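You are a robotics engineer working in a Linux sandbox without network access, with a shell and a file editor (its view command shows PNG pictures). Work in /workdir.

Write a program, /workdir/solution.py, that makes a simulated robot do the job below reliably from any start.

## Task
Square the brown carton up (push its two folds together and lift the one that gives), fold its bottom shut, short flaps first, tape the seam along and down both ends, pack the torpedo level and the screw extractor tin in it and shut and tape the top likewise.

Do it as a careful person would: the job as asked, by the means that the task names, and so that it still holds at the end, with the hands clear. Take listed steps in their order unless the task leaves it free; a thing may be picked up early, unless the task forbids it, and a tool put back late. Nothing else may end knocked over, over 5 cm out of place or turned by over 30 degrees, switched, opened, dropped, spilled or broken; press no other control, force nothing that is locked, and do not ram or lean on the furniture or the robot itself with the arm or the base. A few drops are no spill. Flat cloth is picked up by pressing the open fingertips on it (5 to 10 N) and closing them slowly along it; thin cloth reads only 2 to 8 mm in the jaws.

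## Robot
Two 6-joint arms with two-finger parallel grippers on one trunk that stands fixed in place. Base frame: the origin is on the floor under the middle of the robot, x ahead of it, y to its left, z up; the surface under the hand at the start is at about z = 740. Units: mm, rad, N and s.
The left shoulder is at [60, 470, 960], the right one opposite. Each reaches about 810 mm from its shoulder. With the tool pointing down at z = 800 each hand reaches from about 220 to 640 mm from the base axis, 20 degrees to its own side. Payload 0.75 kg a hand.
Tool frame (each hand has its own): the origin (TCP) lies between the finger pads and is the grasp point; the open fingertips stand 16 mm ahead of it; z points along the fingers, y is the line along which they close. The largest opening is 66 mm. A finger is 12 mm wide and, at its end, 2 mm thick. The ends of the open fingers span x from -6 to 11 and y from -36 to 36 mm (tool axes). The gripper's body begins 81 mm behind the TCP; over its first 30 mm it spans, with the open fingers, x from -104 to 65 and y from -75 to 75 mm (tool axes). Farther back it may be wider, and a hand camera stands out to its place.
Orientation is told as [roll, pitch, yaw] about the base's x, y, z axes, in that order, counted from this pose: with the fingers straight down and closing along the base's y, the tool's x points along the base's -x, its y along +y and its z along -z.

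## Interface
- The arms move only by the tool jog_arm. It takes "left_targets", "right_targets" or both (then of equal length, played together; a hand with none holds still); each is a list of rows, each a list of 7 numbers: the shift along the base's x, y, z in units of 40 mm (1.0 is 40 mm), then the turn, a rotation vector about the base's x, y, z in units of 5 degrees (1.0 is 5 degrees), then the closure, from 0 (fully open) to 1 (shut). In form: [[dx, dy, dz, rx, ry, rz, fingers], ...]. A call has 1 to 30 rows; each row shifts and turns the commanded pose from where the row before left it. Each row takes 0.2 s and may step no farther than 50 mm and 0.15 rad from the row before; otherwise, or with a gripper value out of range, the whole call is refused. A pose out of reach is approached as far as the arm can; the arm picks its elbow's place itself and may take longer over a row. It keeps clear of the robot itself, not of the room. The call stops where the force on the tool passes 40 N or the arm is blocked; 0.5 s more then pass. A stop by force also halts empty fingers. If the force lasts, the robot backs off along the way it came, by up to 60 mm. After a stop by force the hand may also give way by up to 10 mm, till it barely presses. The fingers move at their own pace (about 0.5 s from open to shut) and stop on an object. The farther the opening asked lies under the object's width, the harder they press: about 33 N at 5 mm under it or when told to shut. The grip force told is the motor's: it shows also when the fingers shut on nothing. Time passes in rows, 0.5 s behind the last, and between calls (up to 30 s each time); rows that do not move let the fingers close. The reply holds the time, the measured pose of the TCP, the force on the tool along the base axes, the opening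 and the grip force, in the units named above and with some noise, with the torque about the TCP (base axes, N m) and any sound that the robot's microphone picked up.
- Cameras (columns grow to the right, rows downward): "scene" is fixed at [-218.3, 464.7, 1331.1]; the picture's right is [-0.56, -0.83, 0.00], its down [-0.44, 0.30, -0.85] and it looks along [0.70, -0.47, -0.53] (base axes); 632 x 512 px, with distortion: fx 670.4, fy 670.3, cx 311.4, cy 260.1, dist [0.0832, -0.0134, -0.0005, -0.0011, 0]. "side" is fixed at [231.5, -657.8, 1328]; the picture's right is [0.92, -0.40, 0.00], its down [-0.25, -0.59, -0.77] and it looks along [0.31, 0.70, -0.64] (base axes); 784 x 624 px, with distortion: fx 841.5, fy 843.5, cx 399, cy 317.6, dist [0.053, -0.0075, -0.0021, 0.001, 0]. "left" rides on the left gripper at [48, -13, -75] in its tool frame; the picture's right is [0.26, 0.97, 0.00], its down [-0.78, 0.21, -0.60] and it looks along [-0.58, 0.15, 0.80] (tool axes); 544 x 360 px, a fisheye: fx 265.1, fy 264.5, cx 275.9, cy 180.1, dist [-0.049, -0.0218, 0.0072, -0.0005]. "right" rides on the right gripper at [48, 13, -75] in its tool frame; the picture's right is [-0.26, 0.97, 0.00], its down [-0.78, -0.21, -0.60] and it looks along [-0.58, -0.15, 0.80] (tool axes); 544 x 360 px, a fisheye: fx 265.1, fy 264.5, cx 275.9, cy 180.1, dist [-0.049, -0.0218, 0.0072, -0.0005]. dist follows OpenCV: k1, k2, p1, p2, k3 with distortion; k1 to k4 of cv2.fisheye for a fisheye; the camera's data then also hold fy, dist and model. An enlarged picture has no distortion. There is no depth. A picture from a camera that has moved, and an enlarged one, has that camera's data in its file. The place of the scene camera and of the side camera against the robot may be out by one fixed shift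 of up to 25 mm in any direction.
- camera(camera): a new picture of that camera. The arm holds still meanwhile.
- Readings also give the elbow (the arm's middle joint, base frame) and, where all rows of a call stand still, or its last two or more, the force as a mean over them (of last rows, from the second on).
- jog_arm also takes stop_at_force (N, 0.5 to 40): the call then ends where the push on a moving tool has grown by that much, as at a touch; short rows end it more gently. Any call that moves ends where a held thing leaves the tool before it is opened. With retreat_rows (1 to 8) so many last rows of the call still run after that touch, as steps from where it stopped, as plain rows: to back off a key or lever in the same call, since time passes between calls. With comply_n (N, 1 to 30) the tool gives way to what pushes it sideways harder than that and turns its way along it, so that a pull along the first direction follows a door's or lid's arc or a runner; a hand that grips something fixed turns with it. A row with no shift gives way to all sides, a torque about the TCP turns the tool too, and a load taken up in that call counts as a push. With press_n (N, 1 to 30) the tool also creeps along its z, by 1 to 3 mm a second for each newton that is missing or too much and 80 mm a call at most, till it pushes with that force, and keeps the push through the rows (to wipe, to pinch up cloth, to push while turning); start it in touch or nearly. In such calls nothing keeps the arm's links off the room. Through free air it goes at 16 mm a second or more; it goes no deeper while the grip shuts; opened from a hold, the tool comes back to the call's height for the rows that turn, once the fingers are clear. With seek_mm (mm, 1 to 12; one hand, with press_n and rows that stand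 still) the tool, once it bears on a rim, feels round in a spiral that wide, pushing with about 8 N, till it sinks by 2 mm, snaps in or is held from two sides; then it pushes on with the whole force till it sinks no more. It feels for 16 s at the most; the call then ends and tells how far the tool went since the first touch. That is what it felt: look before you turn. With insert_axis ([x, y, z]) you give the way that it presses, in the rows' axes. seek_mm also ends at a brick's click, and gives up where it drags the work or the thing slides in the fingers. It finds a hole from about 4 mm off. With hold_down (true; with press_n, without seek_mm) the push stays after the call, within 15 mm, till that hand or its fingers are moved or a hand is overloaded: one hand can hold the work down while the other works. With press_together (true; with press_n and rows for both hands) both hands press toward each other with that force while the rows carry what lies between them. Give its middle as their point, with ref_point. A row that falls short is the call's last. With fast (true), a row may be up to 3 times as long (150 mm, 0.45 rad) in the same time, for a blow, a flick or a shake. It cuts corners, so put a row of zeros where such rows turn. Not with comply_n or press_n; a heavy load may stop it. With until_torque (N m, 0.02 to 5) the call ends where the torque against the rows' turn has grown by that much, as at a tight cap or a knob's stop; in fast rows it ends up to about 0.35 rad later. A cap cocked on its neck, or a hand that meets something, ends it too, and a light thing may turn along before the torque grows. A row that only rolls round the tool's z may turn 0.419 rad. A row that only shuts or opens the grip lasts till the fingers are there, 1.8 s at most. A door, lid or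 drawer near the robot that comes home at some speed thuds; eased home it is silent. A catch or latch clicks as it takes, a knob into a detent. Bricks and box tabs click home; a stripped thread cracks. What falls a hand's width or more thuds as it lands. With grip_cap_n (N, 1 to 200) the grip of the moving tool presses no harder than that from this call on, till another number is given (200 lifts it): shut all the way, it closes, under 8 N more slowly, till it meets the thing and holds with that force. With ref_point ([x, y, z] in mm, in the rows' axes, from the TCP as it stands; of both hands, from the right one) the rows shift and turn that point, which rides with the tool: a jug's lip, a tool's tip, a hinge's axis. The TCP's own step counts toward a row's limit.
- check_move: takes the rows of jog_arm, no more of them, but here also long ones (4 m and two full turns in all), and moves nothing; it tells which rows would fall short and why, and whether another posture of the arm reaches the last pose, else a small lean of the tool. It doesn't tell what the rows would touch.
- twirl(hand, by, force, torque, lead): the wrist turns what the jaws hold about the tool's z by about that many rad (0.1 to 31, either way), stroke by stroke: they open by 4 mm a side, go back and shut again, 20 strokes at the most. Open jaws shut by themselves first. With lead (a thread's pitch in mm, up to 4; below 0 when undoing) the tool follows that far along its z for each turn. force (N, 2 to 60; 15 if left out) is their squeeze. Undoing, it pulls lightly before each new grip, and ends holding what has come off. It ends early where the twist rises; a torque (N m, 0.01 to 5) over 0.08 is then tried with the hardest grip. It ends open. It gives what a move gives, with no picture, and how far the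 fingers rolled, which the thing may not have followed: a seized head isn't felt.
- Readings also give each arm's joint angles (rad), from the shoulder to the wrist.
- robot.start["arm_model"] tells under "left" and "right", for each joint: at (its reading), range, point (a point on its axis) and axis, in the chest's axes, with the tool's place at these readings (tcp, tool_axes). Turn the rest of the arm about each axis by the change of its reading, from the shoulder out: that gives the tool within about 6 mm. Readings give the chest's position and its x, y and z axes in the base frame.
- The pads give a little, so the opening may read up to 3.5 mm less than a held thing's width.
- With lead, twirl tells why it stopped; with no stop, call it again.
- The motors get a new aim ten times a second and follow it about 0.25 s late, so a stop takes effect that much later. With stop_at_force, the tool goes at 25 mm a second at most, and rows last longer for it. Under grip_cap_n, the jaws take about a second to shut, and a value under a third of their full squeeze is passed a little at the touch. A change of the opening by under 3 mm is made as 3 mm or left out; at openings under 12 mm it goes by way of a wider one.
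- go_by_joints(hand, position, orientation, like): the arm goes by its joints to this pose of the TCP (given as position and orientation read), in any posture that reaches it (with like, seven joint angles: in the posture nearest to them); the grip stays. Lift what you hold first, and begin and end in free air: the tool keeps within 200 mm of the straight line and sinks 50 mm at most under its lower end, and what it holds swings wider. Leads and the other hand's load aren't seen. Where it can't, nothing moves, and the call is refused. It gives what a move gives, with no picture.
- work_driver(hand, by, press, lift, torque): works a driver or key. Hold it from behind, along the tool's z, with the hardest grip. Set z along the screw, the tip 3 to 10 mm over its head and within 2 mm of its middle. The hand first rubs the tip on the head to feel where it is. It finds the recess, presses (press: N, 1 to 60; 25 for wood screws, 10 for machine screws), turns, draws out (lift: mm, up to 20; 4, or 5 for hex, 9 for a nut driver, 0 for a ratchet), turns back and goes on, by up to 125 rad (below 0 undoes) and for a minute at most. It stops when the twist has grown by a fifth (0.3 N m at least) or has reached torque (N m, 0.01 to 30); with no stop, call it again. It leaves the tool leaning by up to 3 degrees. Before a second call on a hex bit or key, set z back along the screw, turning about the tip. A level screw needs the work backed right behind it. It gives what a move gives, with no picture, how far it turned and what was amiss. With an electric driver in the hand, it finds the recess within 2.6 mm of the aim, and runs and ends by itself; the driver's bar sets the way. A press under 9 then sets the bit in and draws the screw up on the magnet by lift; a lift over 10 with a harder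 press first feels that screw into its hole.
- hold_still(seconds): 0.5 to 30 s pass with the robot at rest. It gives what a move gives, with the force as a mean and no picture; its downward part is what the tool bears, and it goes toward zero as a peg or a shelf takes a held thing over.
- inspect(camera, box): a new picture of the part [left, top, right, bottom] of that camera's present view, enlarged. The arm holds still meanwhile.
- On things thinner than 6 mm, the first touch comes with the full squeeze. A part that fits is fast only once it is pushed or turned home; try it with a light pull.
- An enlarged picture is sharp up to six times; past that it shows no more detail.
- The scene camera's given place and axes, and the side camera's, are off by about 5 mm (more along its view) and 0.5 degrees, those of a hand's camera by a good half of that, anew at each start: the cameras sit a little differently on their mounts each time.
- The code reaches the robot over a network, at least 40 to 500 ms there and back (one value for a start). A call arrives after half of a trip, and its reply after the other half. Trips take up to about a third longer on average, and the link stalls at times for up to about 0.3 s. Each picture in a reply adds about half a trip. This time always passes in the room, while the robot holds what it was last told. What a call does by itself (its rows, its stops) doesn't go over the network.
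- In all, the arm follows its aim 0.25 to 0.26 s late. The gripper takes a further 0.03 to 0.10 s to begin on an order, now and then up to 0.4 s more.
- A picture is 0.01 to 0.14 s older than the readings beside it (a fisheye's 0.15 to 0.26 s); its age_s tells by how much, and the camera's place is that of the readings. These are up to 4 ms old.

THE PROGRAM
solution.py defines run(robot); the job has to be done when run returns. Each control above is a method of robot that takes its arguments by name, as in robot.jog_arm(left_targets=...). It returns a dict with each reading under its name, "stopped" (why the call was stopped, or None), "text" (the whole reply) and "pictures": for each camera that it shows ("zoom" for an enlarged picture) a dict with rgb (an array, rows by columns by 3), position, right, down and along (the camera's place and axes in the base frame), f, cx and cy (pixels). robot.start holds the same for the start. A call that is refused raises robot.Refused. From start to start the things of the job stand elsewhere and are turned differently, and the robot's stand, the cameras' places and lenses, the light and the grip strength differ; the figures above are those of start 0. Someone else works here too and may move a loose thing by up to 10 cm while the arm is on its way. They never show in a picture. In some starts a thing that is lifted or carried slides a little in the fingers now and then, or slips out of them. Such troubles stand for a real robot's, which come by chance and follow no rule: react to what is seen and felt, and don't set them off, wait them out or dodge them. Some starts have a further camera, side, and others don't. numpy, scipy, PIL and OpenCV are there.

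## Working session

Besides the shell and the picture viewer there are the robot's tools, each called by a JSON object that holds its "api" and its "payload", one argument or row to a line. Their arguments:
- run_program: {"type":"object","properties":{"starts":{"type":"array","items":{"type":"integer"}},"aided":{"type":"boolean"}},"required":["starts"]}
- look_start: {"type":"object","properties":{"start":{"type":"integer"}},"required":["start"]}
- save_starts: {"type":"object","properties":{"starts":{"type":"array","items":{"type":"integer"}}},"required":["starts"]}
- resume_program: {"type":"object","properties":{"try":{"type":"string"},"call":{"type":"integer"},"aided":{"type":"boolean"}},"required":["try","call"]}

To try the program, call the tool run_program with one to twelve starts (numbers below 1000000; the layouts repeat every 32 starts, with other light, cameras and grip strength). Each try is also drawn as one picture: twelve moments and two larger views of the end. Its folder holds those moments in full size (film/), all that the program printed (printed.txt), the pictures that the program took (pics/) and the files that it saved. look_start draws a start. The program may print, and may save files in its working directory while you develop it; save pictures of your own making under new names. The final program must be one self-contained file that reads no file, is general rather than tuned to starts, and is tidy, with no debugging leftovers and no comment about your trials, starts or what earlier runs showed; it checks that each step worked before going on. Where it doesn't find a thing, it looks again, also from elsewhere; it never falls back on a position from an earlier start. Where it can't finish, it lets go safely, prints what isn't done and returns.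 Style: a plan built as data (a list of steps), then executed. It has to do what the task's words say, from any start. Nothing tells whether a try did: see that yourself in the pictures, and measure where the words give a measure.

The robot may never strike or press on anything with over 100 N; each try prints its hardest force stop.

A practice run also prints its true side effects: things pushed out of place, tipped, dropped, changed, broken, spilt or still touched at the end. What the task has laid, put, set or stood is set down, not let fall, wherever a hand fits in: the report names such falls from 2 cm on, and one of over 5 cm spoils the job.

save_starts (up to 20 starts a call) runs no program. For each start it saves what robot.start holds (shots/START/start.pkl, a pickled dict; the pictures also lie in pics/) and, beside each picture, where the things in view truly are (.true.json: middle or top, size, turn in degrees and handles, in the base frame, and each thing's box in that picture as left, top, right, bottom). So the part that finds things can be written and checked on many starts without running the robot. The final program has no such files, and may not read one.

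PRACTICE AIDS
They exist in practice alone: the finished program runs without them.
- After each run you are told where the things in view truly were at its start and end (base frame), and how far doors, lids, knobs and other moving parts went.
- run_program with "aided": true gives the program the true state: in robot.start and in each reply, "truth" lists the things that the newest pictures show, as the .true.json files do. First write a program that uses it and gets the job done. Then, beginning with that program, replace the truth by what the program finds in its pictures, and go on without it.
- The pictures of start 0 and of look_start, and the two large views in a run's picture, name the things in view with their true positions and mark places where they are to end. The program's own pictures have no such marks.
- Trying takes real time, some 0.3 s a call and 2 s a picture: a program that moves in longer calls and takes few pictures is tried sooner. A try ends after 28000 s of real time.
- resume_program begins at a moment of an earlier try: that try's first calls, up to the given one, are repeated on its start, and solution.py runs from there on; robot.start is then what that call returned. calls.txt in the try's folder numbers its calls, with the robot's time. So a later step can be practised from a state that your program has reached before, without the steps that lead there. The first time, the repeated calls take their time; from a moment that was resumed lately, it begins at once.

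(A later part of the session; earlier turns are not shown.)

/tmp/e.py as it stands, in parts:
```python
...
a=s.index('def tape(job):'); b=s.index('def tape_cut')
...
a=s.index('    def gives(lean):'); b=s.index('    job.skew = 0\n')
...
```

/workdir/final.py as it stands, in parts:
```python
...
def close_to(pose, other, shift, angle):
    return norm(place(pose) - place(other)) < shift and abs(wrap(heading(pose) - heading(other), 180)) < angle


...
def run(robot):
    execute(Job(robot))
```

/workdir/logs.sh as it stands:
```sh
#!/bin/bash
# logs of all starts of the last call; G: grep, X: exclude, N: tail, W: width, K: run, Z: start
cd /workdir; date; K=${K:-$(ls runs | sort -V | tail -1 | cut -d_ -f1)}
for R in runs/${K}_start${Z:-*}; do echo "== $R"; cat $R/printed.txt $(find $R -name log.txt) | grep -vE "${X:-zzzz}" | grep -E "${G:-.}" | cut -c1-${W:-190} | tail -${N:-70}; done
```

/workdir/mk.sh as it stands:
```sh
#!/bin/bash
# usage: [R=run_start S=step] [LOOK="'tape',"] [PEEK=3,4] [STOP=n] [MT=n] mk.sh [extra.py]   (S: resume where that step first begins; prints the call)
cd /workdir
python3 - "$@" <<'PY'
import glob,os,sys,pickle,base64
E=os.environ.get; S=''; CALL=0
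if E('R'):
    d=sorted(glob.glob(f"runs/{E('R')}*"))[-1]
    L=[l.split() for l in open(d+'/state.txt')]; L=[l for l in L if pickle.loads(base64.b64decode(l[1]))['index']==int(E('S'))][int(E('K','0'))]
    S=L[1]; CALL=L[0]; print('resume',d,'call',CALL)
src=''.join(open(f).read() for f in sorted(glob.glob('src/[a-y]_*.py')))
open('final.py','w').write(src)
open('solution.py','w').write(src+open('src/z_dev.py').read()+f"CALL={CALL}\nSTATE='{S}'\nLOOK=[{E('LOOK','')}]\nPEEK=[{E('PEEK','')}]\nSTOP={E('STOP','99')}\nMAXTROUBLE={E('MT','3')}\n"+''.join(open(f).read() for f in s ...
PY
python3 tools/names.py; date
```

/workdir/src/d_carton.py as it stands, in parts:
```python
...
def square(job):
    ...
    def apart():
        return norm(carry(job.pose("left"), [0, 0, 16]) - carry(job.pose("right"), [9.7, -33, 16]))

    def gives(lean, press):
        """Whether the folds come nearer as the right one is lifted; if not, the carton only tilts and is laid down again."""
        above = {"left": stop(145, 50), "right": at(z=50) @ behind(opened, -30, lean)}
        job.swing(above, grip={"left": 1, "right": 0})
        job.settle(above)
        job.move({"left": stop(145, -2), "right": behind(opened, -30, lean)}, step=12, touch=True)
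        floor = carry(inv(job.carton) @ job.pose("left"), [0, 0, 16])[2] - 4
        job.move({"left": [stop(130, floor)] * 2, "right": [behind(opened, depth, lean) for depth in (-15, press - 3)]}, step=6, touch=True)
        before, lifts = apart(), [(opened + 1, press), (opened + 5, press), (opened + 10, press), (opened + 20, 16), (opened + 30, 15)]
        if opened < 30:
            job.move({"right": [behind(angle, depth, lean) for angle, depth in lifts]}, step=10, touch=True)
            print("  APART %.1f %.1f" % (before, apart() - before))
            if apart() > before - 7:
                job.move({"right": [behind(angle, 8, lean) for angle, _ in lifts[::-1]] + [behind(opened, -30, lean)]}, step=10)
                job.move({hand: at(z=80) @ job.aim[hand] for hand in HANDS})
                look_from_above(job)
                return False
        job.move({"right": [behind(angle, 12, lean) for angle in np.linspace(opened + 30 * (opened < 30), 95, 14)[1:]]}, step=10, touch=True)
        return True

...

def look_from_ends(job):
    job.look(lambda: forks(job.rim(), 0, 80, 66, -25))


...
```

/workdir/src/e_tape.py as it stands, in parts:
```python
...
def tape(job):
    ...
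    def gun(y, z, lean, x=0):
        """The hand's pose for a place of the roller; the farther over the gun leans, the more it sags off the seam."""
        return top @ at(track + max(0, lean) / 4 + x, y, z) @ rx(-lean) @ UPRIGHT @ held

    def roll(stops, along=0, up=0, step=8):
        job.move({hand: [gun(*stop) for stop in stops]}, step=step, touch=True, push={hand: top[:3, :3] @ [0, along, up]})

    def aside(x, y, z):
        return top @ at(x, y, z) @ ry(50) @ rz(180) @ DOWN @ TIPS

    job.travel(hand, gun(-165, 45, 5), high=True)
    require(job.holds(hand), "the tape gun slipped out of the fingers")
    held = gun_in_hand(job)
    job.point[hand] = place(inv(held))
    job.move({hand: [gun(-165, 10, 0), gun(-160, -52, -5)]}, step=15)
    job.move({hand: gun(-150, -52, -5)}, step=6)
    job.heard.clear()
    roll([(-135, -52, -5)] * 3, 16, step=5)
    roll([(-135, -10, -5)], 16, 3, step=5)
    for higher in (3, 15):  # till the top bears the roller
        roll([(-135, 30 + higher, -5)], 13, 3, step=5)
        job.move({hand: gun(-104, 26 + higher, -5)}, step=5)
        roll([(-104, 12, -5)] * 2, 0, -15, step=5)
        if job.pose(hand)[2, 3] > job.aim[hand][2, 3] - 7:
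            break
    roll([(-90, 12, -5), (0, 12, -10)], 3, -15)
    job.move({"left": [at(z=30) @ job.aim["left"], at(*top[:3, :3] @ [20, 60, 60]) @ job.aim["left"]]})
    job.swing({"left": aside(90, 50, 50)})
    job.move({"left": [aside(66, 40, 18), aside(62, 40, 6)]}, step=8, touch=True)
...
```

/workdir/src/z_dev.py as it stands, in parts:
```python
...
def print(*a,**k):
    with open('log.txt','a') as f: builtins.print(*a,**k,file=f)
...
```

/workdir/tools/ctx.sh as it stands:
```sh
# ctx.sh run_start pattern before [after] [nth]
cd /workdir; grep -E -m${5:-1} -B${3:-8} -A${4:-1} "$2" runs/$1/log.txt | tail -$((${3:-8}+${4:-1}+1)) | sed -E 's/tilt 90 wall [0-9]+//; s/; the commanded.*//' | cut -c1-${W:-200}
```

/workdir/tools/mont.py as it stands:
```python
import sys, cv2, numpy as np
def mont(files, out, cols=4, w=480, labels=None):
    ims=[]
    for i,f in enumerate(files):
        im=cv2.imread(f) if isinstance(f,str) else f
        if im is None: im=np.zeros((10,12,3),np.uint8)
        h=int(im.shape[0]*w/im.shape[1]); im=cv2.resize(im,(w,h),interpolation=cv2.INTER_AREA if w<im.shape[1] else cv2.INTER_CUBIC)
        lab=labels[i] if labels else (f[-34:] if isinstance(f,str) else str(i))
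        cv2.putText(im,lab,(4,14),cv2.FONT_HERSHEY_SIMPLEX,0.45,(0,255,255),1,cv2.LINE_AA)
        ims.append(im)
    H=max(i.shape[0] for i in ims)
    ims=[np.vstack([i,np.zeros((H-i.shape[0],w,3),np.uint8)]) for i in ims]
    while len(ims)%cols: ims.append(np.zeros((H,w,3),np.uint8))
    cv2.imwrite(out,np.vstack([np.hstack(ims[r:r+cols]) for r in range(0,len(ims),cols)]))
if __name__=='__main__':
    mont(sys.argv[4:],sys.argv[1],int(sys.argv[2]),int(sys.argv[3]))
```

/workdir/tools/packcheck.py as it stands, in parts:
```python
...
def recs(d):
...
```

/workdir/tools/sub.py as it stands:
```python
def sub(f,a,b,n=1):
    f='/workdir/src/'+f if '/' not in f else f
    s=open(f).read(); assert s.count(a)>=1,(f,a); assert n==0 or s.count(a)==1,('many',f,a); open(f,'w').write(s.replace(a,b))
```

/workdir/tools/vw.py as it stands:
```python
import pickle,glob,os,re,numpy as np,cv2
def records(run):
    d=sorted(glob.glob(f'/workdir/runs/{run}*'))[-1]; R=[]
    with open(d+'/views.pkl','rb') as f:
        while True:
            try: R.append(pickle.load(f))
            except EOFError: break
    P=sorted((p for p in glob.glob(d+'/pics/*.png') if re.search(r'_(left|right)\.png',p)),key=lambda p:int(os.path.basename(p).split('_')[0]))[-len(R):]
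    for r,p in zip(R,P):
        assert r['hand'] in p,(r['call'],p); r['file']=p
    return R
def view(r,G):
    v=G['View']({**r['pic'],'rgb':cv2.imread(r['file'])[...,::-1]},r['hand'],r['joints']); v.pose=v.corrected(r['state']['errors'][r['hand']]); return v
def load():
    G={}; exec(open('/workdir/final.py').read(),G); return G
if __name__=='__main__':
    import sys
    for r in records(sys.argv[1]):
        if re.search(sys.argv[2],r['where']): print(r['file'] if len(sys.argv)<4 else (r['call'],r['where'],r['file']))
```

```bash
cd /workdir && sed -n '/#174 /,$p' runs/088_start13/log.txt | sed -E 's/tilt 90 wall [0-9]+//; s/; the commanded.*//' | grep -vE '^Trouble in|let_go:1[04]|take:1[45]' | cut -c1-190 | head -96
```

```text
m swivel:2/stands_at:1 #174 | l(377 201 1070) e(-3 1 0) F(0 1 6) w66 | r(379 -281 1069) e(-1 -1 -1) F(14 4 5) w66
  see swivel:2/stands_at:1 (383 -104 69 2 69 90 57 91) share 0.76 [0.7  0.83] n 131 cov 0.80
   true (384 -105) 69 z876  bottom 89 89 53 53 top 0 0 2 0 #176
m swivel:2/stands_at:1 #177 | l(266 -64 1029) e(0 -3 -2) F(-6 20 -7) w66 | r(527 -135 1025) e(1 0 -6) F(-21 -13 -8) w66
  see swivel:2/stands_at:1 (383 -105 68 2 55 90 53 90) share 0.81 [0.83 0.76] n 146 cov 0.80
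   true (384 -105) 69 z876  bottom 89 89 53 53 top 0 0 2 0 #179
m swivel:5 #180 | l(277 -64 944) e(-3 -1 7) F(-1 -9 15) w65 | r(498 -135 950) e(2 0 13) F(-13 -9 6) w66
m swivel:6/clamp:1 #181 | l(274 -75 943) e(-19 -7 6) F(-18 22 7) w64 | r(492 -139 948) e(11 -8 11) F(18 1 20) w66
m swivel:6/clamp:3 #182 | l(283 -73 938) e(-9 -5 1) F(-16 17 2) w66 | r(483 -135 939) e(3 -3 2) F(20 4 15) w66
m swivel:6/clamp:3 #183 | l(284 -73 936) e(-8 -5 -1) F(-17 16 3) w66 | r(483 -135 937) e(2 -3 0) F(24 4 15) w66
m swivel:9 #184 | l(284 -71 936) e(-11 -3 -4) F(-9 -18 8) w66 | r(477 -141 937) e(0 1 -3) F(-7 -12 3) w66
m swivel:9 #185 | l(286 -70 936) e(-11 -3 -4) F(-7 -17 8) w66 | r(472 -152 937) e(-2 0 -3) F(32 11 10) w66
m swivel:9 #186 | l(290 -70 935) e(-11 -4 -5) F(-7 -17 8) w66 | r(469 -162 936) e(-2 1 -4) F(29 10 10) w66
m swivel:11 #187 | l(291 -59 932) e(1 1 -5) F(6 -16 4) w66 | r(475 -162 931) e(-7 5 -6) F(-23 -10 1) w66
m swivel:12 #188 | l(255 -70 999) e(3 -1 -4) F(-10 21 -7) w66 | r(513 -164 989) e(5 -5 -14) F(-1 -2 -8) w66
m stands_at:1 #189 | l(274 -52 1021) e(-3 0 -10) F(9 -24 6) w66 | r(513 -166 1031) e(1 0 0) F(23 13 7) w66
  see stands_at:1 (373 -131 67 2 46 82 53 77) share 0.75 [0.79 0.65] n 131 cov 0.80 RUMMAGED 0.49/0.78
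   true (372 -130) 67 z876  bottom 89 89 46 53 top 0 0 0 1 #191
STEP 9 fold the bottom's long flaps t=396/441
m long_flaps:13 #192 | l(208 -18 1047) e(4 -1 2)(-1 4 2) F(2 -18 3) w66 | r(479 -289 1068) e(5 13 3)(-6 5 -9) F(0 1 2) w66 TEXT right hand out of reach, approached as far as the arm can: row
  see long_flaps:13 (372 -130 67 2 47 75 53 82) share 0.84 [0.82 0.88] n 212 cov 0.88
   true (372 -130) 67 z876  bottom 89 89 46 53 top 0 0 0 1 #194
m long_flaps:15 #195 | l(297 -100 1040) e(-1 0 5) F(-5 21 -7) w66
m long_flaps:16 #196 | l(306 -101 959) e(0 2 11) F(-1 -3 12) w65
m long_flaps:17 #197 | l(307 -100 950) e(1 3 1) F(1 -10 20) w65
m long_flaps:17 #198 | l(306 -100 949) e(1 3 1) F(-2 1 21) w65
m long_flaps:17 #199 | l(306 -100 949) e(1 3 1) F(0 -12 29) w65
  see long_flaps_down:2 (372 -131 67 3 90 90 91 77) share 0.80 [0.68 0.87] n 137 cov 0.94
   true (372 -130) 67 z876  bottom 90 90 90 90 top 0 0 0 1 #201
STEP 10 take the tape gun for the bottom t=416/464
m fetch_gun:1/take:8 #203 | r(474 -593 839) e(-5 3 -4) F(12 -5 -7) w66 WARN {'right limit': '(11 40 37 37 126 -103)'}
  find e gun (656 -592) 16 w22 ['0.78/76', '0.70/33', '0.16/11', '0.32/18', '0.41/35', '0.59/33'] err (-1 -2) -0.3 tilt 0
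  again e gun (0 0 0) 0.67/46 err (-1 -3) -0.1 tilt 0
m fetch_gun:1/take:20 #208 | r(469 -611 768) e(0 2 0) F(-9 4 7) w52
m fetch_gun:1/take:23 #209 | r(470 -612 768) e(1 -1 0) F(-8 4 7) w22
m fetch_gun:7 #210 | r(468 -610 832) e(-2 2 -11) F(-1 2 -14) w22
STEP 11 tape the bottom t=440/492
m tape:16 #211 | r(593 -391 1308) e(21 -7 -7) F(0 -1 -11) w22
m tape:16 #212 | r(462 -385 1168) e(-11 1 5)(0 6 1) F(3 0 -9) w22
m tape:16 #213 | r(541 -197 1161) e(1 0 -1) F(-20 -10 -17) w22
  gun (1 0 0 52) 0.78/59 -> inhand (-1 0 -7)(0 2 0)
   true (373 -130) 68 z876  bottom 90 90 90 90 top 0 0 0 1 | inhand (2 -5 -6)(0 2 0) roller (7 -163 41) lean 5 side 2 steer 0 #214
m tape:20 #215 | r(559 -209 1071) e(-6 0 12) F(-8 -3 -5) w0 TEXT heard: thud TEXT stopped in row 8 (right hand): the held thing left the tool
TROUBLE stopped in row 8 (right hand): the held thing left the tool
   true (372 -130) 67 z876  bottom 90 90 90 90 top 0 1 0 1 #216
m let_go:19 #218 | l(381 332 1060) e(1 2 20) F(11 -6 2) w66
m let_go:19 #219 | r(376 -330 1052) e(-4 0 12) F(13 5 3) w66
STEP 8 turn the carton to tape its bottom t=469/530
m swivel:2/stands_at:1 #220 | l(379 202 1070) e(-1 2 0) F(1 1 6) w66 | r(378 -282 1069) e(-2 -2 -1) F(12 3 2) w66
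  see swivel:2/stands_at:1 (370 -133 68 2 84 89 56 83) share 0.79 [0.89 0.7 ] n 166 cov 0.79
   true (371 -132) 68 z876  bottom 89 89 53 53 top 0 1 1 0 #222
m swivel:2/stands_at:1 #223 | l(228 -103 1025) e(1 -3 -6) F(-8 21 -9) w66 | r(505 -164 1026) e(2 1 -5) F(-21 -11 -9) w66
  see swivel:2/stands_at:1 (371 -134 68 1 91 78 52 81) share 0.68 [0.72 0.54] n 151 cov 0.80
   true (371 -132) 68 z876  bottom 89 89 53 53 top 0 1 1 0 #225
m swivel:5 #226 | l(263 -93 945) e(-4 -2 8) F(-5 18 0) w66 | r(475 -172 941) e(-2 1 4) F(-18 -8 -2) w66
m swivel:6/clamp:1 #227 | l(276 -99 933) e(-2 2 -4) F(2 -19 7) w66 | r(463 -176 935) e(2 -5 -2) F(4 0 1) w66
m swivel:6/clamp:3 #228 | l(276 -100 933) e(-2 2 -4) F(-7 -3 3) w66 | r(463 -176 935) e(1 -5 -2) F(28 7 8) w66
m swivel:9 #229 | l(284 -87 935) e(-3 0 -5) F(-2 -22 6) w66 | r(465 -173 937) e(1 -5 -3) F(-16 -15 -5) w66
m swivel:9 #230 | l(291 -77 935) e(-3 -1 -5) F(-4 -17 5) w66 | r(469 -170 935) e(1 -4 -5) F(9 -2 1) w66
m swivel:9 #231 | l(297 -66 935) e(-4 0 -5) F(-2 -18 5) w66 | r(471 -167 934) e(0 -5 -6) F(27 9 4) w66
m swivel:11 #232 | l(295 -58 935) e(6 3 -2) F(8 -18 5) w66 | r(480 -171 935) e(-2 -4 -2) F(-20 -11 -2) w66
m swivel:12 #233 | l(251 -70 1001) e(0 -1 -2) F(-10 21 -7) w66 | r(509 -156 992) e(2 3 -11) F(0 -1 -6) w66
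m stands_at:1 #234 | l(275 -53 1020) e(-1 0 -11) F(5 -16 2) w66 | r(514 -166 1032) e(2 0 1) F(20 11 5) w66
  see stands_at:1 (360 -125 58 2 88 79 52 79) share 0.71 [0.76 0.61] n 100 cov 0.74
   true (360 -126) 58 z876  bottom 88 88 53 53 top 0 1 2 0 #236
CHECK FAILED
   true (360 -126) 58 z876  bottom 88 88 53 53 top 0 1 2 0 #237
m let_go:19 #239 | l(381 333 1052) e(1 3 12) F(12 -6 2) w66
m let_go:19 #240 | r(377 -330 1045) e(-3 0 5) F(12 6 6) w66
STEP 8 turn the carton to tape its bottom t=513/580
m swivel:2/stands_at:1 #241 | l(378 202 1065) e(-2 2 -5) F(13 -4 2) w66 | r(382 -282 1071) e(2 -2 1) F(13 3 5) w66
  see swivel:2/stands_at:1 (360 -127 58 1 82 88 55 84) share 0.79 [0.78 0.8 ] n 174 cov 0.77
   true (360 -126) 58 z876  bottom 88 88 53 53 top 0 1 2 0 #243
m swivel:2/stands_at:1 #244 | l(252 -62 1030) e(-2 -1 -1) F(-4 17 -5) w66 | r(471 -186 1027) e(0 1 -4) F(-20 -10 -9) w66
  see swivel:2/stands_at:1 (362 -127 58 1 82 83 53 81) share 0.83 [0.8  0.88] n 197 cov 0.82
   true (360 -126) 58 z876  bottom 88 88 53 53 top 0 1 2 0 #246
m swivel:5 #247 | l(268 -64 940) e(0 2 3) F(-1 -4 10) w66 | r(454 -187 939) e(-2 -1 2) F(6 2 8) w66
m swivel:6/clamp:1 #248 | l(276 -75 936) e(-3 -1 -1) F(-8 22 0) w66 | r(448 -183 935) e(4 -4 -2) F(21 7 5) w66
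m swivel:6/clamp:3 #249 | l(277 -77 936) e(-3 -3 -2) F(-13 21 0) w66 | r(448 -183 935) e(3 -4 -2) F(22 2 3) w66
m swivel:6/clamp:3 #250 | l(277 -78 936) e(-3 -3 -2) F(-12 10 3) w66 | r(448 -183 935) e(3 -4 -2) F(30 4 5) w66
m swivel:9 #251 | l(284 -75 937) e(-2 -3 -3) F(-13 19 -2) w66 | r(457 -178 937) e(4 -4 -3) F(-11 -18 -4) w66
m swivel:9 #252 | l(291 -72 937) e(-2 -3 -3) F(-8 1 3) w66 | r(466 -172 937) e(4 -3 -3) F(-12 -17 -5) w66
m swivel:9 #253 | l(298 -70 936) e(-3 -3 -4) F(-14 20 0) w66 | r(473 -168 937) e(3 -6 -3)(-1 -1 3) F(9 -6 0) w66
m swivel:11 #254 | l(294 -58 934) e(4 2 -3) F(8 -19 5) w66 | r(482 -166 936) e(0 1 -1) F(-21 -10 -3) w66
m swivel:12 #255 | l(249 -74 1002) e(-2 -4 -1) F(-11 22 -7) w66 | r(510 -160 994) e(3 -1 -9) F(-1 -1 -7) w66
m stands_at:1 #256 | l(275 -52 1020) e(-2 1 -11)(3 0 0) F(4 -13 1) w66 | r(514 -165 1030) e(2 0 -1) F(18 10 3) w66
  see stands_at:1 (383 -98 68 -3 94 91 73 90) share 0.38 [0.37 0.4 ] n 64 cov 0.69 RUMMAGED 0.28/0.69 UNSEEN
   true (377 -113) 77 z876  bottom 89 89 45 47 top 0 1 1 0 #258
m stands_at:1 #259 | l(382 200 1080) e(2 0 10)(-1 4 0) F(13 -6 4) w66 | r(379 -281 1083) e(-1 -1 13) F(13 4 5) w66
  see stands_at:1 (374 -114 76 2 45 83 47 81) share 0.88 [0.9  0.86] n 165 cov 0.80
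   true (377 -113) 77 z876  bottom 89 89 45 47 top 0 1 1 0 #261
m stands_at:1 #262 | l(227 -103 1031) e(-2 -1 0) F(-6 20 -7) w66 | r(521 -124 1026) e(1 1 -5) F(-22 -14 -10) w66
  see stands_at:1 (376 -114 77 2 45 83 47 81) share 0.80 [0.81 0.77] n 184 cov 0.78
   true (377 -113) 77 z876  bottom 89 89 45 47 top 0 1 1 0 #264
CHECK FAILED
   true (377 -113) 77 z876  bottom 89 89 45 47 top 0 1 1 0 #265
```

```bash
cd /workdir && python3 - <<'E'
import sys; sys.path.insert(0,'/workdir/tools')
from packcheck import *
R=[r for r in recs('runs/088_start13') if r['call']>=220]
for r in R[:4]: print(r['call'],r['T'].get('tape gun'))
subprocess.run(['python3','tools/mont.py','view/a.png','3','544']+[r['file'] for r in R[:2]]+['runs/088_start13/film/'+sorted(os.listdir('runs/088_start13/film'))[9]])
E
```

```text
221 {'name': 'red tape gun', 'centre': [629.0, -414.0, 767.0], 'size': [307.0, 125.0, 58.0], 'yaw': 133.0, 'tilt': 176, 'foot_top_z': [727.0, 808.0], 'handles': [[680.0, -494.0, 761.0]]}
222 {'name': 'red tape gun', 'centre': [629.0, -414.0, 767.0], 'size': [307.0, 125.0, 58.0], 'yaw': 133.0, 'tilt': 176, 'foot_top_z': [727.0, 808.0], 'handles': [[680.0, -494.0, 761.0]]}
224 None
225 None
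```

View /workdir/view/a.png

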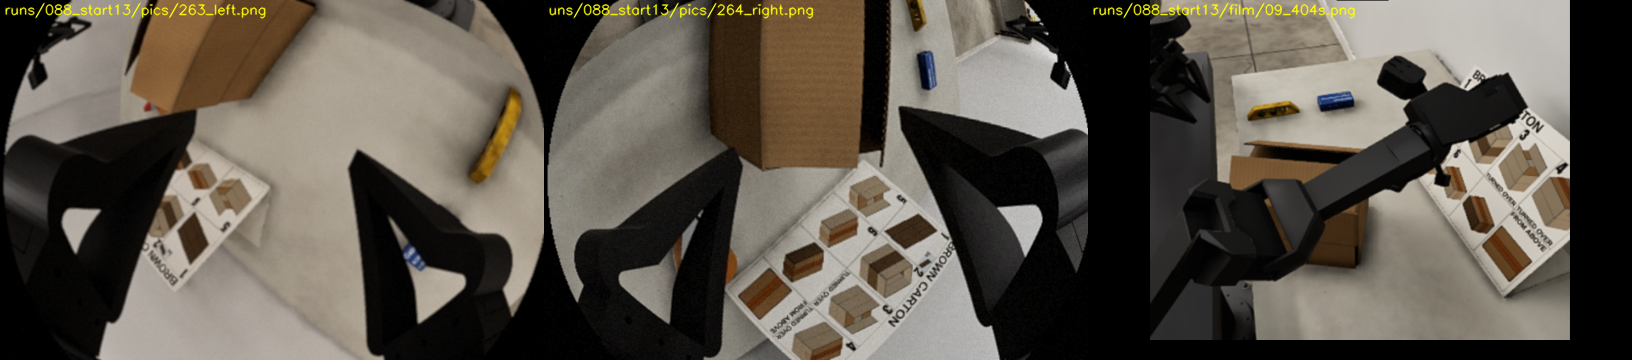

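```bash
cd /workdir && grep -E 'held thing left|slipped out' runs/0[78]*_start*/log.txt | grep -v short_flaps | grep -E ':m ' | sed -E 's/runs\/(.*)\/log.txt:m/\1/; s/TEXT stopped in//; s/\(right hand\).*//; s/\(left hand\).*//; s/ e\(.*w[0-9]+//' | cut -c1-130; echo; grep -c 'STEP 11\|STEP 22' runs/08[478]_start*/log.txt | awk -F: '{s+=$2} END{print s" tapings in "NR" runs"}'
```

```text
071_start5 fetch_gun:4 #317 | r(498 -592 840)  row 7 
072_start14 tape:24 #376 | r(562 -566 949)  row 5 
077_start27 lay_gun_down:1/put_back:4 #233 | r(483 -590 899) TEXT heard: thud  row 15 
077_start3 let_go:17/put_back:4 #215 | r(508 -584 913) TEXT heard: thud  row 15 
077_start5 pack:8 #491 | l(538 407 847)  row 5 
078_start27 lay_gun_down:1/put_back:9 #241 | r(539 -574 934) TEXT heard: thud  row 3 
079_start19 park:7/bring:3 #43 | l(530 188 800)  row 6 
079_start19 park:7/bring:3 #62 | l(529 199 802)  row 7 
084_start21 park:5/bring:2 #45 | l(546 204 797)  row 8 
084_start3 park:7/bring:2 #54 | l(403 297 808)  row 7 
084_start7 lay_gun_down:2/put_back:4 #176 | r(532 -574 960) TEXT heard: thud  row 13 
084_start7 lay_gun_down:2/put_back:4 #366 | r(557 -550 1018) TEXT heard: thud  row 11 
088_start11 lay_gun_down:2/put_back:5 #219 | r(463 -591 828)  row 14 
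088_start13 fetch_gun:7 #168 | r(476 -596 841)  row 7 
088_start13 tape:20 #215 | r(559 -209 1071) TEXT heard: thud  row 8 
088_start25 lay_gun_down:2/put_back:5 #201 | r(457 -594 850) TEXT heard: thud  row 12 

65 tapings in 32 runs
```

```bash
cd /workdir && python3 - <<'E'
import sys; sys.path.insert(0,'tools')
from sub import sub
sub('d_carton.py','''    look_from_ends(job)
    return close_to(job.carton, goal, 22, 8)
''','''    """Folding the long flaps shifts the carton a little; from then on it may stand farther off."""
    look_from_ends(job)
    return close_to(job.carton, goal, *((36, 13) if job.height in job.creased else (22, 8)))
''')
E
R=088_start13 S=8 K=2 STOP=14 MT=5 ./mk.sh
```

```text
resume runs/088_start13 call 219
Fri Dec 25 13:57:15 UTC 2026
```

```bash
cd /workdir && for s in 20 29; do echo == $s; grep -E '^  tape |CHECK|^STEP (11|22)|  gun |TROUBLE' runs/088_start$s/log.txt | cut -c1-150; done; sed -n '/STEP 2 /,/STEP 3/p' runs/088_start11/log.txt | grep -E 'rake|find' | cut -c1-130
```

```text
== 20
STEP 11 tape the bottom t=347/400
  gun (1 0 1 55) 0.76/58 -> inhand (-2 0 -16)(0 5 0)
  tape left #########..#
  tape right #########..#
  tape left ###
  tape right ###
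CHECK FAILED
STEP 11 tape the bottom t=534/638
  gun (-1 0 -1 54) 0.82/62 -> inhand (1 0 -11)(0 4 0)
  tape left #.##########
  tape right ############
  tape left ###
  tape right ###
STEP 22 tape the top t=918/1104
  gun (0 1 0 53) 0.88/65 -> inhand (0 -1 -11)(0 3 0)
  tape left #####......#
  tape right #####......#
  tape left ###
  tape right ###
CHECK FAILED
STEP 22 tape the top t=1110/1347
  gun (-2 1 -1 53) 0.91/69 -> inhand (1 -1 -9)(0 3 0)
  tape left ############
  tape right ##..########
  tape left ###
  tape right ###
== 29
STEP 11 tape the bottom t=256/312
  gun (-4 0 -4 52) 0.62/47 -> inhand (4 0 -2)(0 2 0)
  tape left .###########
  tape right ####.#######
  tape left ###
  tape right ###
STEP 22 tape the top t=602/721
  gun (2 0 -4 51) 0.82/62 -> inhand (-2 0 -1)(0 1 0)
  tape left ##########..
  tape right ###.######..
  tape left .##
  tape right ###
CHECK FAILED
STEP 22 tape the top t=779/941
  gun (-3 0 -3 52) 0.88/67 -> inhand (3 0 -4)(0 2 0)
  tape left ############
  tape right ####.#######
  tape left ###
  tape right ###
  find r tin (532 162) 58 w52 ['0.95/37'] err (-1 1) -0.0 tilt 0
  find r tin None ['0.00/0'] found False in view True
  find r tin None ['0.00/0'] found False in view True
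  find r tin (507 86) 56 w52 ['0.82/37'] err (0 0) -0.5 tilt 0
  find r tin (505 85) 56 w52 ['0.97/39'] err (-1 1) -0.6 tilt 0
  find r tin (493 113) 56 w52 ['0.97/39'] err (-1 1) 0.2 tilt 0
  find r tin (493 113) 56 w52 ['1.00/41'] err (-1 1) 0.2 tilt 0
  find r tin (541 336) 3 w52 ['1.00/40'] err (-2 1) -0.3 tilt 0
```

```bash
cd /workdir && cat tools/tx.py; for k in 080 081 082 083 084; do python3 tools/tx.py $k 2>&1 | cut -c1-200; done | head -60
```

```text
import glob,re,sys
for f in sorted(glob.glob('/workdir/runs/%s_*/log.txt'%sys.argv[1])):
    L=open(f).read().split('\n'); out=[]
    for a,b in zip(L,L[1:]):
        m=re.search(r'roller \((-?\d+) (-?\d+) (-?\d+)\)',b)
        if m and a.startswith('m tape') and '| r(' in a:
            x,y,z=map(int,m.groups())
            if (131<=abs(y)<=141 and z<5) or (abs(y)<145 and z<15): out.append('%d@%d,%d%s'%(x,y,z,'*' if 'rip' in a else ''))
        if a.startswith('  tape '): out.append(a.split()[-1])
        if a.startswith('STEP') and 'tape the' in a: out.append('\n   ')
    print(f.split('/')[-2],' '.join(out))
080_start27 
081_start27 
082_start27 
083_start27 
084_start0 
    .########### ####.####### ### ### 
    ############ ####.####### ### ###
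084_start12 
    ############ #####.###### ### ### 
    ############ ############ ### ###
084_start17 
084_start21 
    ..########## ############ ##. ### 
    #.########## ####.####### ### ### 
    ############ ############ ### ###
084_start26 
    #.########## ####.####### ### ### 
    ############ ##...####### ### ###
084_start27 
    .########### ####.####### ### ### 
    
    ############ ##.#.####### ### ###
084_start3 
    ############ ####.####### ### ### 
    .########### ############ ### ###
084_start30 
    ..########## ############ ### ### 
    ############ ###.######## ### ###
084_start5 
    .########### ############ ### ### 
    ############ ##.#.####### ### ###
084_start7 
    .########### ####.####### ### ### 
   
```

{"api": "resume_program", "payload": {
  "try": "088_start13",
  "call": 219,
  "aided": true
}}

```text
start 13: the program ran to its end; ended at 746 s after 111 calls; force stops 0; side effects: none; picture: runs/089_start13/film.png
truly, at the start (base frame, mm): brown carton middle [435.0, -73.0, 742.0], turned -100.0 degrees; torpedo level middle [413.0, 282.0, 759.0], turned 121.0 degrees; brown carton inside top [391.0, -65.0, 828.0], turned -100.0 degrees; screw extractor tin middle [592.0, 241.0, 755.0], turned -158.0 degrees; brown carton front bottom flap middle [342.0, -57.0, 742.0], turned to 0.0 degrees (shut 90.0, open 0.0); brown carton left bottom flap middle [352.0, -23.0, 749.0], turned to 0.0 degrees (shut 90.0, open 0.0); brown carton back bottom flap middle [314.0, -225.0, 752.0], turned to 0.0 degrees (shut 90.0, open 0.0); brown carton left wall middle [441.0, -38.0, 749.0], turned to 2.0 degrees (shut 90.0, open 0.0); brown carton back wall middle [406.0, -240.0, 752.0], turned to 178.0 degrees (shut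 90.0, open 0.0); brown carton right bottom flap middle [312.0, -260.0, 745.0], turned to -0.0 degrees (shut 90.0, open 0.0); brown carton right wall middle [401.0, -275.0, 745.0], turned to 2.0 degrees (shut 90.0, open 0.0); brown carton left top flap middle [529.0, -53.0, 749.0], turned to 0.0 degrees (shut 90.0, open 0.0); brown carton front top flap middle [527.0, -88.0, 742.0], turned to 0.0 degrees (shut 90.0, open 0.0); brown carton back top flap middle [499.0, -256.0, 752.0], turned to 0.0 degrees (shut 90.0, open 0.0); brown carton right top flap middle [489.0, -290.0, 745.0], turned to -0.0 degrees (shut 90.0, open 0.0)
truly, at the end (base frame, mm): brown carton middle [336.0, -211.0, 876.0], turned -22.0 degrees; torpedo level middle [344.0, 334.0, 759.0], turned -179.0 degrees; brown carton inside top [368.0, -130.0, 921.0], turned -22.0 degrees; screw extractor tin middle [542.0, 335.0, 755.0], turned -180.0 degrees; brown carton right bottom flap middle [445.0, -159.0, 923.0], turned to 90.0 degrees (shut 90.0, open 0.0); brown carton left bottom flap middle [298.0, -103.0, 923.0], turned to 90.0 degrees (shut 90.0, open 0.0); brown carton right wall middle [484.0, -177.0, 876.0], turned to 87.8 degrees (shut 90.0, open 0.0); brown carton left wall middle [258.0, -86.0, 876.0], turned to 87.8 degrees (shut 90.0, open 0.0); brown carton front bottom flap middle [352.0, -170.0, 927.0], turned to 90.2 degrees (shut 90.0, open 0.0); brown carton back bottom flap middle [390.0, -92.0, 927.0], turned to 90.3 degrees (shut 90.0, open 0.0); brown carton right top flap middle [483.0, -176.0, 787.0], turned to 1.0 degrees (shut 90.0, open 0.0); brown carton back wall middle [406.0, -52.0, 876.0], turned to 92.2 degrees (shut 90.0, open 0.0); brown carton left top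 flap middle [258.0, -86.0, 787.0], turned to -0.0 degrees (shut 90.0, open 0.0); brown carton front top flap middle [336.0, -210.0, 783.0], turned to 0.3 degrees (shut 90.0, open 0.0); brown carton back top flap middle [406.0, -53.0, 783.0], turned to 1.1 degrees (shut 90.0, open 0.0); leaflet middle [786.0, -177.0, 873.0], turned -84.0 degrees
truly, parts that move: brown carton front bottom flap turns from 90 (shut) to 0 (open) degrees: 0 at the start, 0 to 90.3 on the way, 90.2 at the end; brown carton left bottom flap turns from 90 (shut) to 0 (open) degrees: 0 at the start, 0 to 134.6 on the way, 90 at the end; brown carton back bottom flap turns from 90 (shut) to 0 (open) degrees: 0 at the start, 0 to 90.3 on the way, 90.3 at the end; brown carton left wall turns from 90 (shut) to 0 (open) degrees: 2 at the start, 2 to 135 on the way, 87.8 at the end; brown carton back wall turns from 90 (shut) to 0 (open) degrees: 178 at the start, 45 to 178 on the way, 92.2 at the end; brown carton right bottom flap turns from 90 (shut) to 0 (open) degrees: -0 at the start, -0 to 160.2 on the way, 90 at the end; brown carton right wall turns from 90 (shut) to 0 (open) degrees: 2 at the start, 2 to 135 on the way, 87.8 at the end; brown carton left top flap turns from 90 (shut) to 0 (open) degrees: 0 at the start, 0 to 0 on the way, -0 at the end
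```

```bash
cd /workdir && G='STEP|TROUBLE|CHECK|END|CRASH|HALT|Not done|UNSEEN|find|rake:1[5-9]|  tape|turn_gun' N=40 W=150 ./logs.sh; for k in 076 077 078 079; do python3 tools/tx.py $k 2>&1 | cut -c1-220 | grep -B1 '@' | grep -v '^--'; done | head -50
```

```text
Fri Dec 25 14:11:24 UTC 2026
== runs/089_start13
STEP 8 turn the carton to tape its bottom t=469/0
STEP 9 fold the bottom's long flaps t=480/17
STEP 10 take the tape gun for the bottom t=499/39
  find e gun None ['0.20/13', '0.15/17', '0.19/14', '0.17/21', '0.13/12', '0.38/34'] found False in view True
  find e gun (545 -301) 131 w22 ['0.22/27', '0.21/19', '0.21/26', '0.60/44', '0.27/33', '0.65/54'] err (-1 35) -1.6 tilt 176
  find e gun None ['0.28/27', '0.38/23', '0.18/17', '0.15/11', '0.25/29', '0.53/24'] found False in view True
  find e gun (542 -301) 132 w22 ['0.23/28', '0.37/29', '0.22/24', '0.50/40', '0.25/31', '0.61/53'] err (1 37) -1.0 tilt 176
m fetch_gun:3/shift_gun:9/turn_gun_over:5 #254 | r(688 -511 847) e(0 0 -20) F(-2 0 -10) w22
m fetch_gun:3/shift_gun:9/turn_gun_over:6 #255 | r(459 -551 1060) e(9 -1 20) F(16 0 0) w22
m fetch_gun:3/shift_gun:9/turn_gun_over:7 #256 | r(489 -590 1036) e(-2 0 2) F(-18 5 -12) w22
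m fetch_gun:3/shift_gun:9/turn_gun_over:8 #258 | r(403 -605 820) e(-4 4 8) F(4 -1 4) w22
m fetch_gun:3/shift_gun:9/turn_gun_over:9/set_down:3 #259 | r(405 -610 779) e(3 -1 6) F(-14 4 18) w22
m fetch_gun:3/shift_gun:9/turn_gun_over:9/set_down:6/release:4 #260 | r(402 -610 772) e(-3 1 -7) F(-9 5 5) w48
m fetch_gun:3/shift_gun:9/turn_gun_over:9/set_down:8 #261 | r(384 -616 894) e(1 -2 -3) F(0 3 -9) w48
m fetch_gun:3/shift_gun:9/turn_gun_over:9/set_down:9 #262 | r(470 -594 918) e(0 1 -1) F(-15 4 -3) w64
  find e gun (657 -589) 12 w22 ['0.70/54', '1.00/24', '0.21/16', '0.56/14', '0.26/27', '0.96/24'] err (-2 -2) -0.9 tilt 0
  find e gun (657 -590) 12 w22 ['0.73/56', '0.96/24', '0.20/15', '0.54/13', '0.23/23', '1.00/26'] err (-2 -4) -1.1 tilt 0
  find e gun (665 -586) 12 w22 ['0.80/74', '0.47/34', '0.19/13', '0.18/11', '0.39/35', '0.49/35'] err (-1 -2) -0.2 tilt 0
STEP 11 tape the bottom t=608/171
STEP 12 lay the tape gun down after the bottom t=692/284
  find e gun (668 -588) 12 w22 ['0.73/67', '0.51/34', '0.22/15', '0.34/19', '0.38/34', '0.49/31'] err (-2 -1) 0.1 tilt 0
STEP 13 look the bottom's tape over t=717/313
  tape left ..##########
  tape right ###.########
  tape left ###
  tape right ###
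HALT
END t=746/343 troubles 0
077_start10 
    2@-136,-68 4@-136,-18* -3@-97,11* -3@23,11* -2@136,-4* -8@95,11 -20@69,12* -26@138,-23* -34@140,-60 ..########## ####.####### #.. ### 
    7@-135,-67 14@-135,-18* 6@-93,11* 7@19,12* 4@135,1* -1@92,11 -10@66,13* -26@141,-19* -35@144,-48 .########### ############ #.. ### 
    -10@-135,-74 -3@-137,-25* -7@-113,14 -10@-95,12* -7@20,12* 2@130,2* -5@94,9 -11@71,9* -3@132,2 -53@140,-1 -59@138,4 ..########## ############ #.. ###
077_start14 
    -3@-136,-68 7@-134,-7* -8@-90,12* 1@26,12* -6@143,-6* -11@99,10* -20@72,14* -26@138,-20 -37@139,-69 ..########## ####.####### ... ### 
    2@-136,-68 12@-135,-8* -3@-90,11* 2@24,12* 1@143,-8* -4@128,7 -48@143,-43 -47@144,-38 ..########## #####.###### ... ###
077_start23 
    -1@-142,-58 -8@-137,-73 2@-137,-11* -3@-84,12* -8@31,12* -15@143,0 -20@100,10 -40@74,13 -38@139,-24 -46@140,-71 ..#########. #####.#####. ... ### 
    2@-136,-74 9@-136,-11* 0@-87,11* 1@29,11* 3@140,0* -2@96,11* -17@70,14* -30@141,-25* -42@143,-65 ..########## ############ #.. ### 
    -15@-137,-68 -4@-136,-6* -14@-85,12* -11@29,12 -14@142,1* -17@99,11 -35@74,14 -22@139,-21 -30@138,-69 ..########## #####.###### #.. ###
077_start24 
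    -5@-142,-60 -5@-137,-69 0@-134,-8* -11@-85,11* -4@28,12* -6@141,-1* -8@97,11* -20@73,14* -21@138,-19 -29@139,-70 ..########## ############ ... ### 
    4@-133,-67 16@-131,-3* 1@-90,12* 9@29,12* 5@138,-1* 1@94,11* -13@68,14* -18@142,-27* -52@142,-60 .########### ####.####### ##. ### 
    -13@-131,-65 -2@-131,-6* -15@-84,11 -9@26,10 -12@137,2* -21@99,8 -31@73,11* -40@144,-25* -55@141,-62 ..########## ####.####### ##. ### 
    -2@-131,-71 5@-131,-22* -4@-84,11* -4@31,12* -7@137,0* -12@97,9 -23@71,11* -34@143,-27* -49@139,-64 .########### ####.####### ##. ###
077_start26 
    -4@-136,-67 6@-134,-17* -3@-92,11* -5@22,11* -7@137,-6* -8@94,10* -17@69,13* -15@137,-28* -26@140,-80 .########### ####.####### ##. ### 
    3@-136,-64 17@-136,-13* 7@-96,11* 4@16,12* 2@133,1* 0@89,11* -11@66,13* -24@138,-26* -35@140,-68 ..########## ####.####### ##. ### 
    -9@-136,-71 -3@-135,-20* -14@-94,11* -6@20,11* -9@130,4* -16@91,10 -23@67,11 -39@138,-28 -47@139,-72 .########### ####.####### ##. ### 
    -2@-137,-75 7@-134,-25* -1@-113,14 -6@-96,12* 3@16,12* -5@138,-8* -8@92,10* -17@67,12* -27@140,-28* -37@142,-72 .########### ####.####### ##. ###
077_start27 
    -8@-136,-67 3@-135,-3* -9@-91,11* -9@29,12* -6@138,-4* -11@97,11* -12@137,-25* -19@138,-76
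077_start3 
    -2@-135,-72 4@-135,-22* -5@-108,13 -4@-89,12* 2@23,12*
077_start5 
    -9@-135,-72 -3@-135,-23* -4@-94,11* -5@26,12* -11@137,-7* -10@93,11* -23@69,13* -26@138,-25* -32@139,-69 ############ #####.###### #.. ### 
    6@-136,-71 15@-137,-24* 5@-90,12* 7@22,11* 3@138,-6* 0@89,11* -8@66,11* 3@143,-8* -16@137,-25* -27@138,-68 .########### #####.###### ##. ### 
    -6@-135,-70 1@-136,-20* -14@-95,12* -15@20,11 -15@137,-4* -17@95,10 -22@71,13* -2@137,-19* -11@137,-68* ############ ####.####### ### ### 
    -1@-136,-27* -4@-110,13 -9@-96,11* -5@17,10* -4@126,6* -12@90,10* -13@70,12* -15@136,-18* ############ ##.#.####### #.# ### 
    9@-135,-30* 11@-107,12 5@-97,10* 4@10,10* 6@125,8* -1@89,9* -9@66,11* 1@144,-9* -7@138,-27* ############ ####.####### ### ###
079_start0 
    1@-135,-75 9@-133,-26* -4@-108,14 -1@-96,11* -4@19,11* -3@135,-2* -3@144,-9 -1@136,-30* 4@138,-75* #.########## ############ ### ###
079_start10 
    5@-135,-68 15@-135,-18* 4@-87,11* -1@28,11* -7@139,-7* -8@138,-26* -11@138,-70* .########### ####.####### ### ### 
    1@-136,-34* -4@-99,10 -4@-91,10* -8@28,11* -8@125,8* -18@138,-30* ############ ##...####### ### ###
079_start14 
    2@-142,-62 0@-137,-69 5@-137,-9* -3@-82,11* -6@28,11* -8@144,-5 -6@137,-25* -3@137,-68* .########### ####.####### ### ### 
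    -3@-138,-25* -10@-89,10* -9@34,11* -9@137,-6 -11@138,-34* ############ ##.#.####### ### ###
079_start19 
    -2@-133,-73 9@-134,-15* -2@-107,14 -6@-90,12* -8@27,12* -3@139,-9* 0@137,-32* 3@136,-74* .########### ####.####### ### ### 
    4@-137,-25* -5@-96,10* -15@24,11* -8@136,-2* -4@138,-30* .########### ############ ### ###
079_start23 
    -2@-144,-64 -2@-136,-68 8@-136,-6* -2@-91,11* -2@26,11* -7@142,0* -2@137,-29* 1@137,-72* ..########## ############ ### ### 
    4@-135,-27* 3@-103,14 -1@-86,11* -7@30,10* -6@132,3* -12@138,-34* ############ ####.####### ### ..# 
    11@-135,-24* 6@-94,10* -6@24,11* 1@135,4* 2@139,-33* ############ ####.####### ### ###
079_start24 
    -2@-136,-73 1@-136,-15* -6@-91,12* -7@28,12* -9@136,-1* -2@137,-29* -1@136,-72* ..########## ####.####### ### ### 
    -3@-137,-24* -11@-82,11* -10@29,11* -10@135,-2* -7@136,-32* ############ ###..####### ### ###
```

```bash
cd /workdir && grep -nE 'track|lean\) */' runs/079_start0/solution.py | head; grep -n "gun(1[0-9][0-9]\|roll(\[" runs/079_start0/solution.py | head -20; grep -hE '  gun ' runs/079_start{0,10,14,19,23,24}/log.txt | cut -c1-40
```

```text
1259:    track = (2, 10, -6)[job.tapings[job.height] % 3]  # a further strip runs a little to one side
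1264:        return top @ at(track + max(0, lean) / 5 + x, y, z) @ rx(-lean) @ UPRIGHT @ held
1279:    roll([(-135, -52, -5)] * 3, 16, step=5)
1280:    roll([(-135, -10, -5)], 16, 3, step=5)
1281:    roll([(-135, 30, -5)], 13, 3, step=5)
1283:    roll([(-104, 12, -5)] * 2, 0, -15, step=5)
1284:    roll([(-90, 12, -5), (0, 12, -10)], 3, -15)
1289:    roll([(60, 12, 0), (100, 12, 30), (115, 12, 57), (126, 12, 57)], 3, -15)
1290:    job.move({hand: [gun(134, 14, 57), gun(152, 12, 57)]}, step=5)
1291:    job.move({hand: gun(150, -4, 58)}, step=6)
1292:    roll([(135, -4, 58, 2)] * 3, -11, step=5)
1293:    roll([(135, -46, 58, 9)], -11, -3, step=5)
1294:    roll([(135, -50, 45, 9), (137, -50, 33, 9)], -7)
1295:    job.move({hand: [gun(165, -50, 35), gun(180, 45, 30), gun(195, 70, 30)]}, step=15)
  gun (1 -1 3 42) 0.80/60 -> inhand (-3 
  gun (2 -1 -5 36) 0.77/136 -> inhand (-
  gun (3 -1 -3 37) 0.86/157 -> inhand (-
  gun (-1 0 -1 52) 0.70/53 -> inhand (1 
  gun (-1 -1 -2 51) 0.79/60 -> inhand (1
  gun (-2 0 4 54) 0.86/65 -> inhand (1 0
  gun (-1 0 0 51) 0.87/66 -> inhand (1 0
  gun (-3 0 -1 52) 0.74/56 -> inhand (3 
  gun (-2 0 -1 37) 0.83/153 -> inhand (-
  gun (-5 0 -5 50) 0.91/69 -> inhand (5 
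  gun (-2 -1 -1 52) 0.61/46 -> inhand (2
  gun (-3 0 -1 52) 0.71/54 -> inhand (3 
```

```bash
cd /workdir && python3 - <<'E'
import sys; sys.path.insert(0,'tools')
from sub import sub
f='e_tape.py'
sub(f,'track = (2, 10, -6)[','track = (7, 14, 0)[')
sub(f,'[gun(-165, 10, 0), gun(-160, -52, -5)]','[gun(-165, 10, 0, -7), gun(-160, -52, -5, -7)]')
sub(f,'gun(-150, -52, -5)','gun(-150, -52, -5, -7)')
sub(f,'roll([(-135, -52, -5)] * 3','roll([(-135, -52, -5, -7)] * 3')
sub(f,'roll([(-135, -10, -5)]','roll([(-135, -10, -5, -7)]')
sub(f,'roll([(-135, 30 + higher, -5)]','roll([(-135, 30 + higher, -5, -7)]')
sub(f,'(115, 12, 57), (126, 12, 57)]','(115, 12, 57, -2), (126, 12, 57, -2)]')
sub(f,'[gun(134, 14, 57), gun(152, 12, 57)]','[gun(134, 14, 57, -2), gun(152, 12, 57, -2)]')
sub(f,'gun(150, -4, 58)','gun(150, -4, 58, -2)')
sub(f,'(135, -4, 58, 2)','(135, -4, 58)')
sub(f,'(135, -46, 58, 9)','(135, -46, 58, 7)')
sub(f,'[(135, -50, 45, 9), (137, -50, 33, 9)]','[(135, -50, 45, 7), (137, -50, 33, 7)]')
sub('d_carton.py','''            print("  APART %.1f %.1f" % (before, apart() - before))
''','')
E
LOOK="'tape:'," MT=5 ./mk.sh
```

```text
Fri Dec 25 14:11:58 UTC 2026
```

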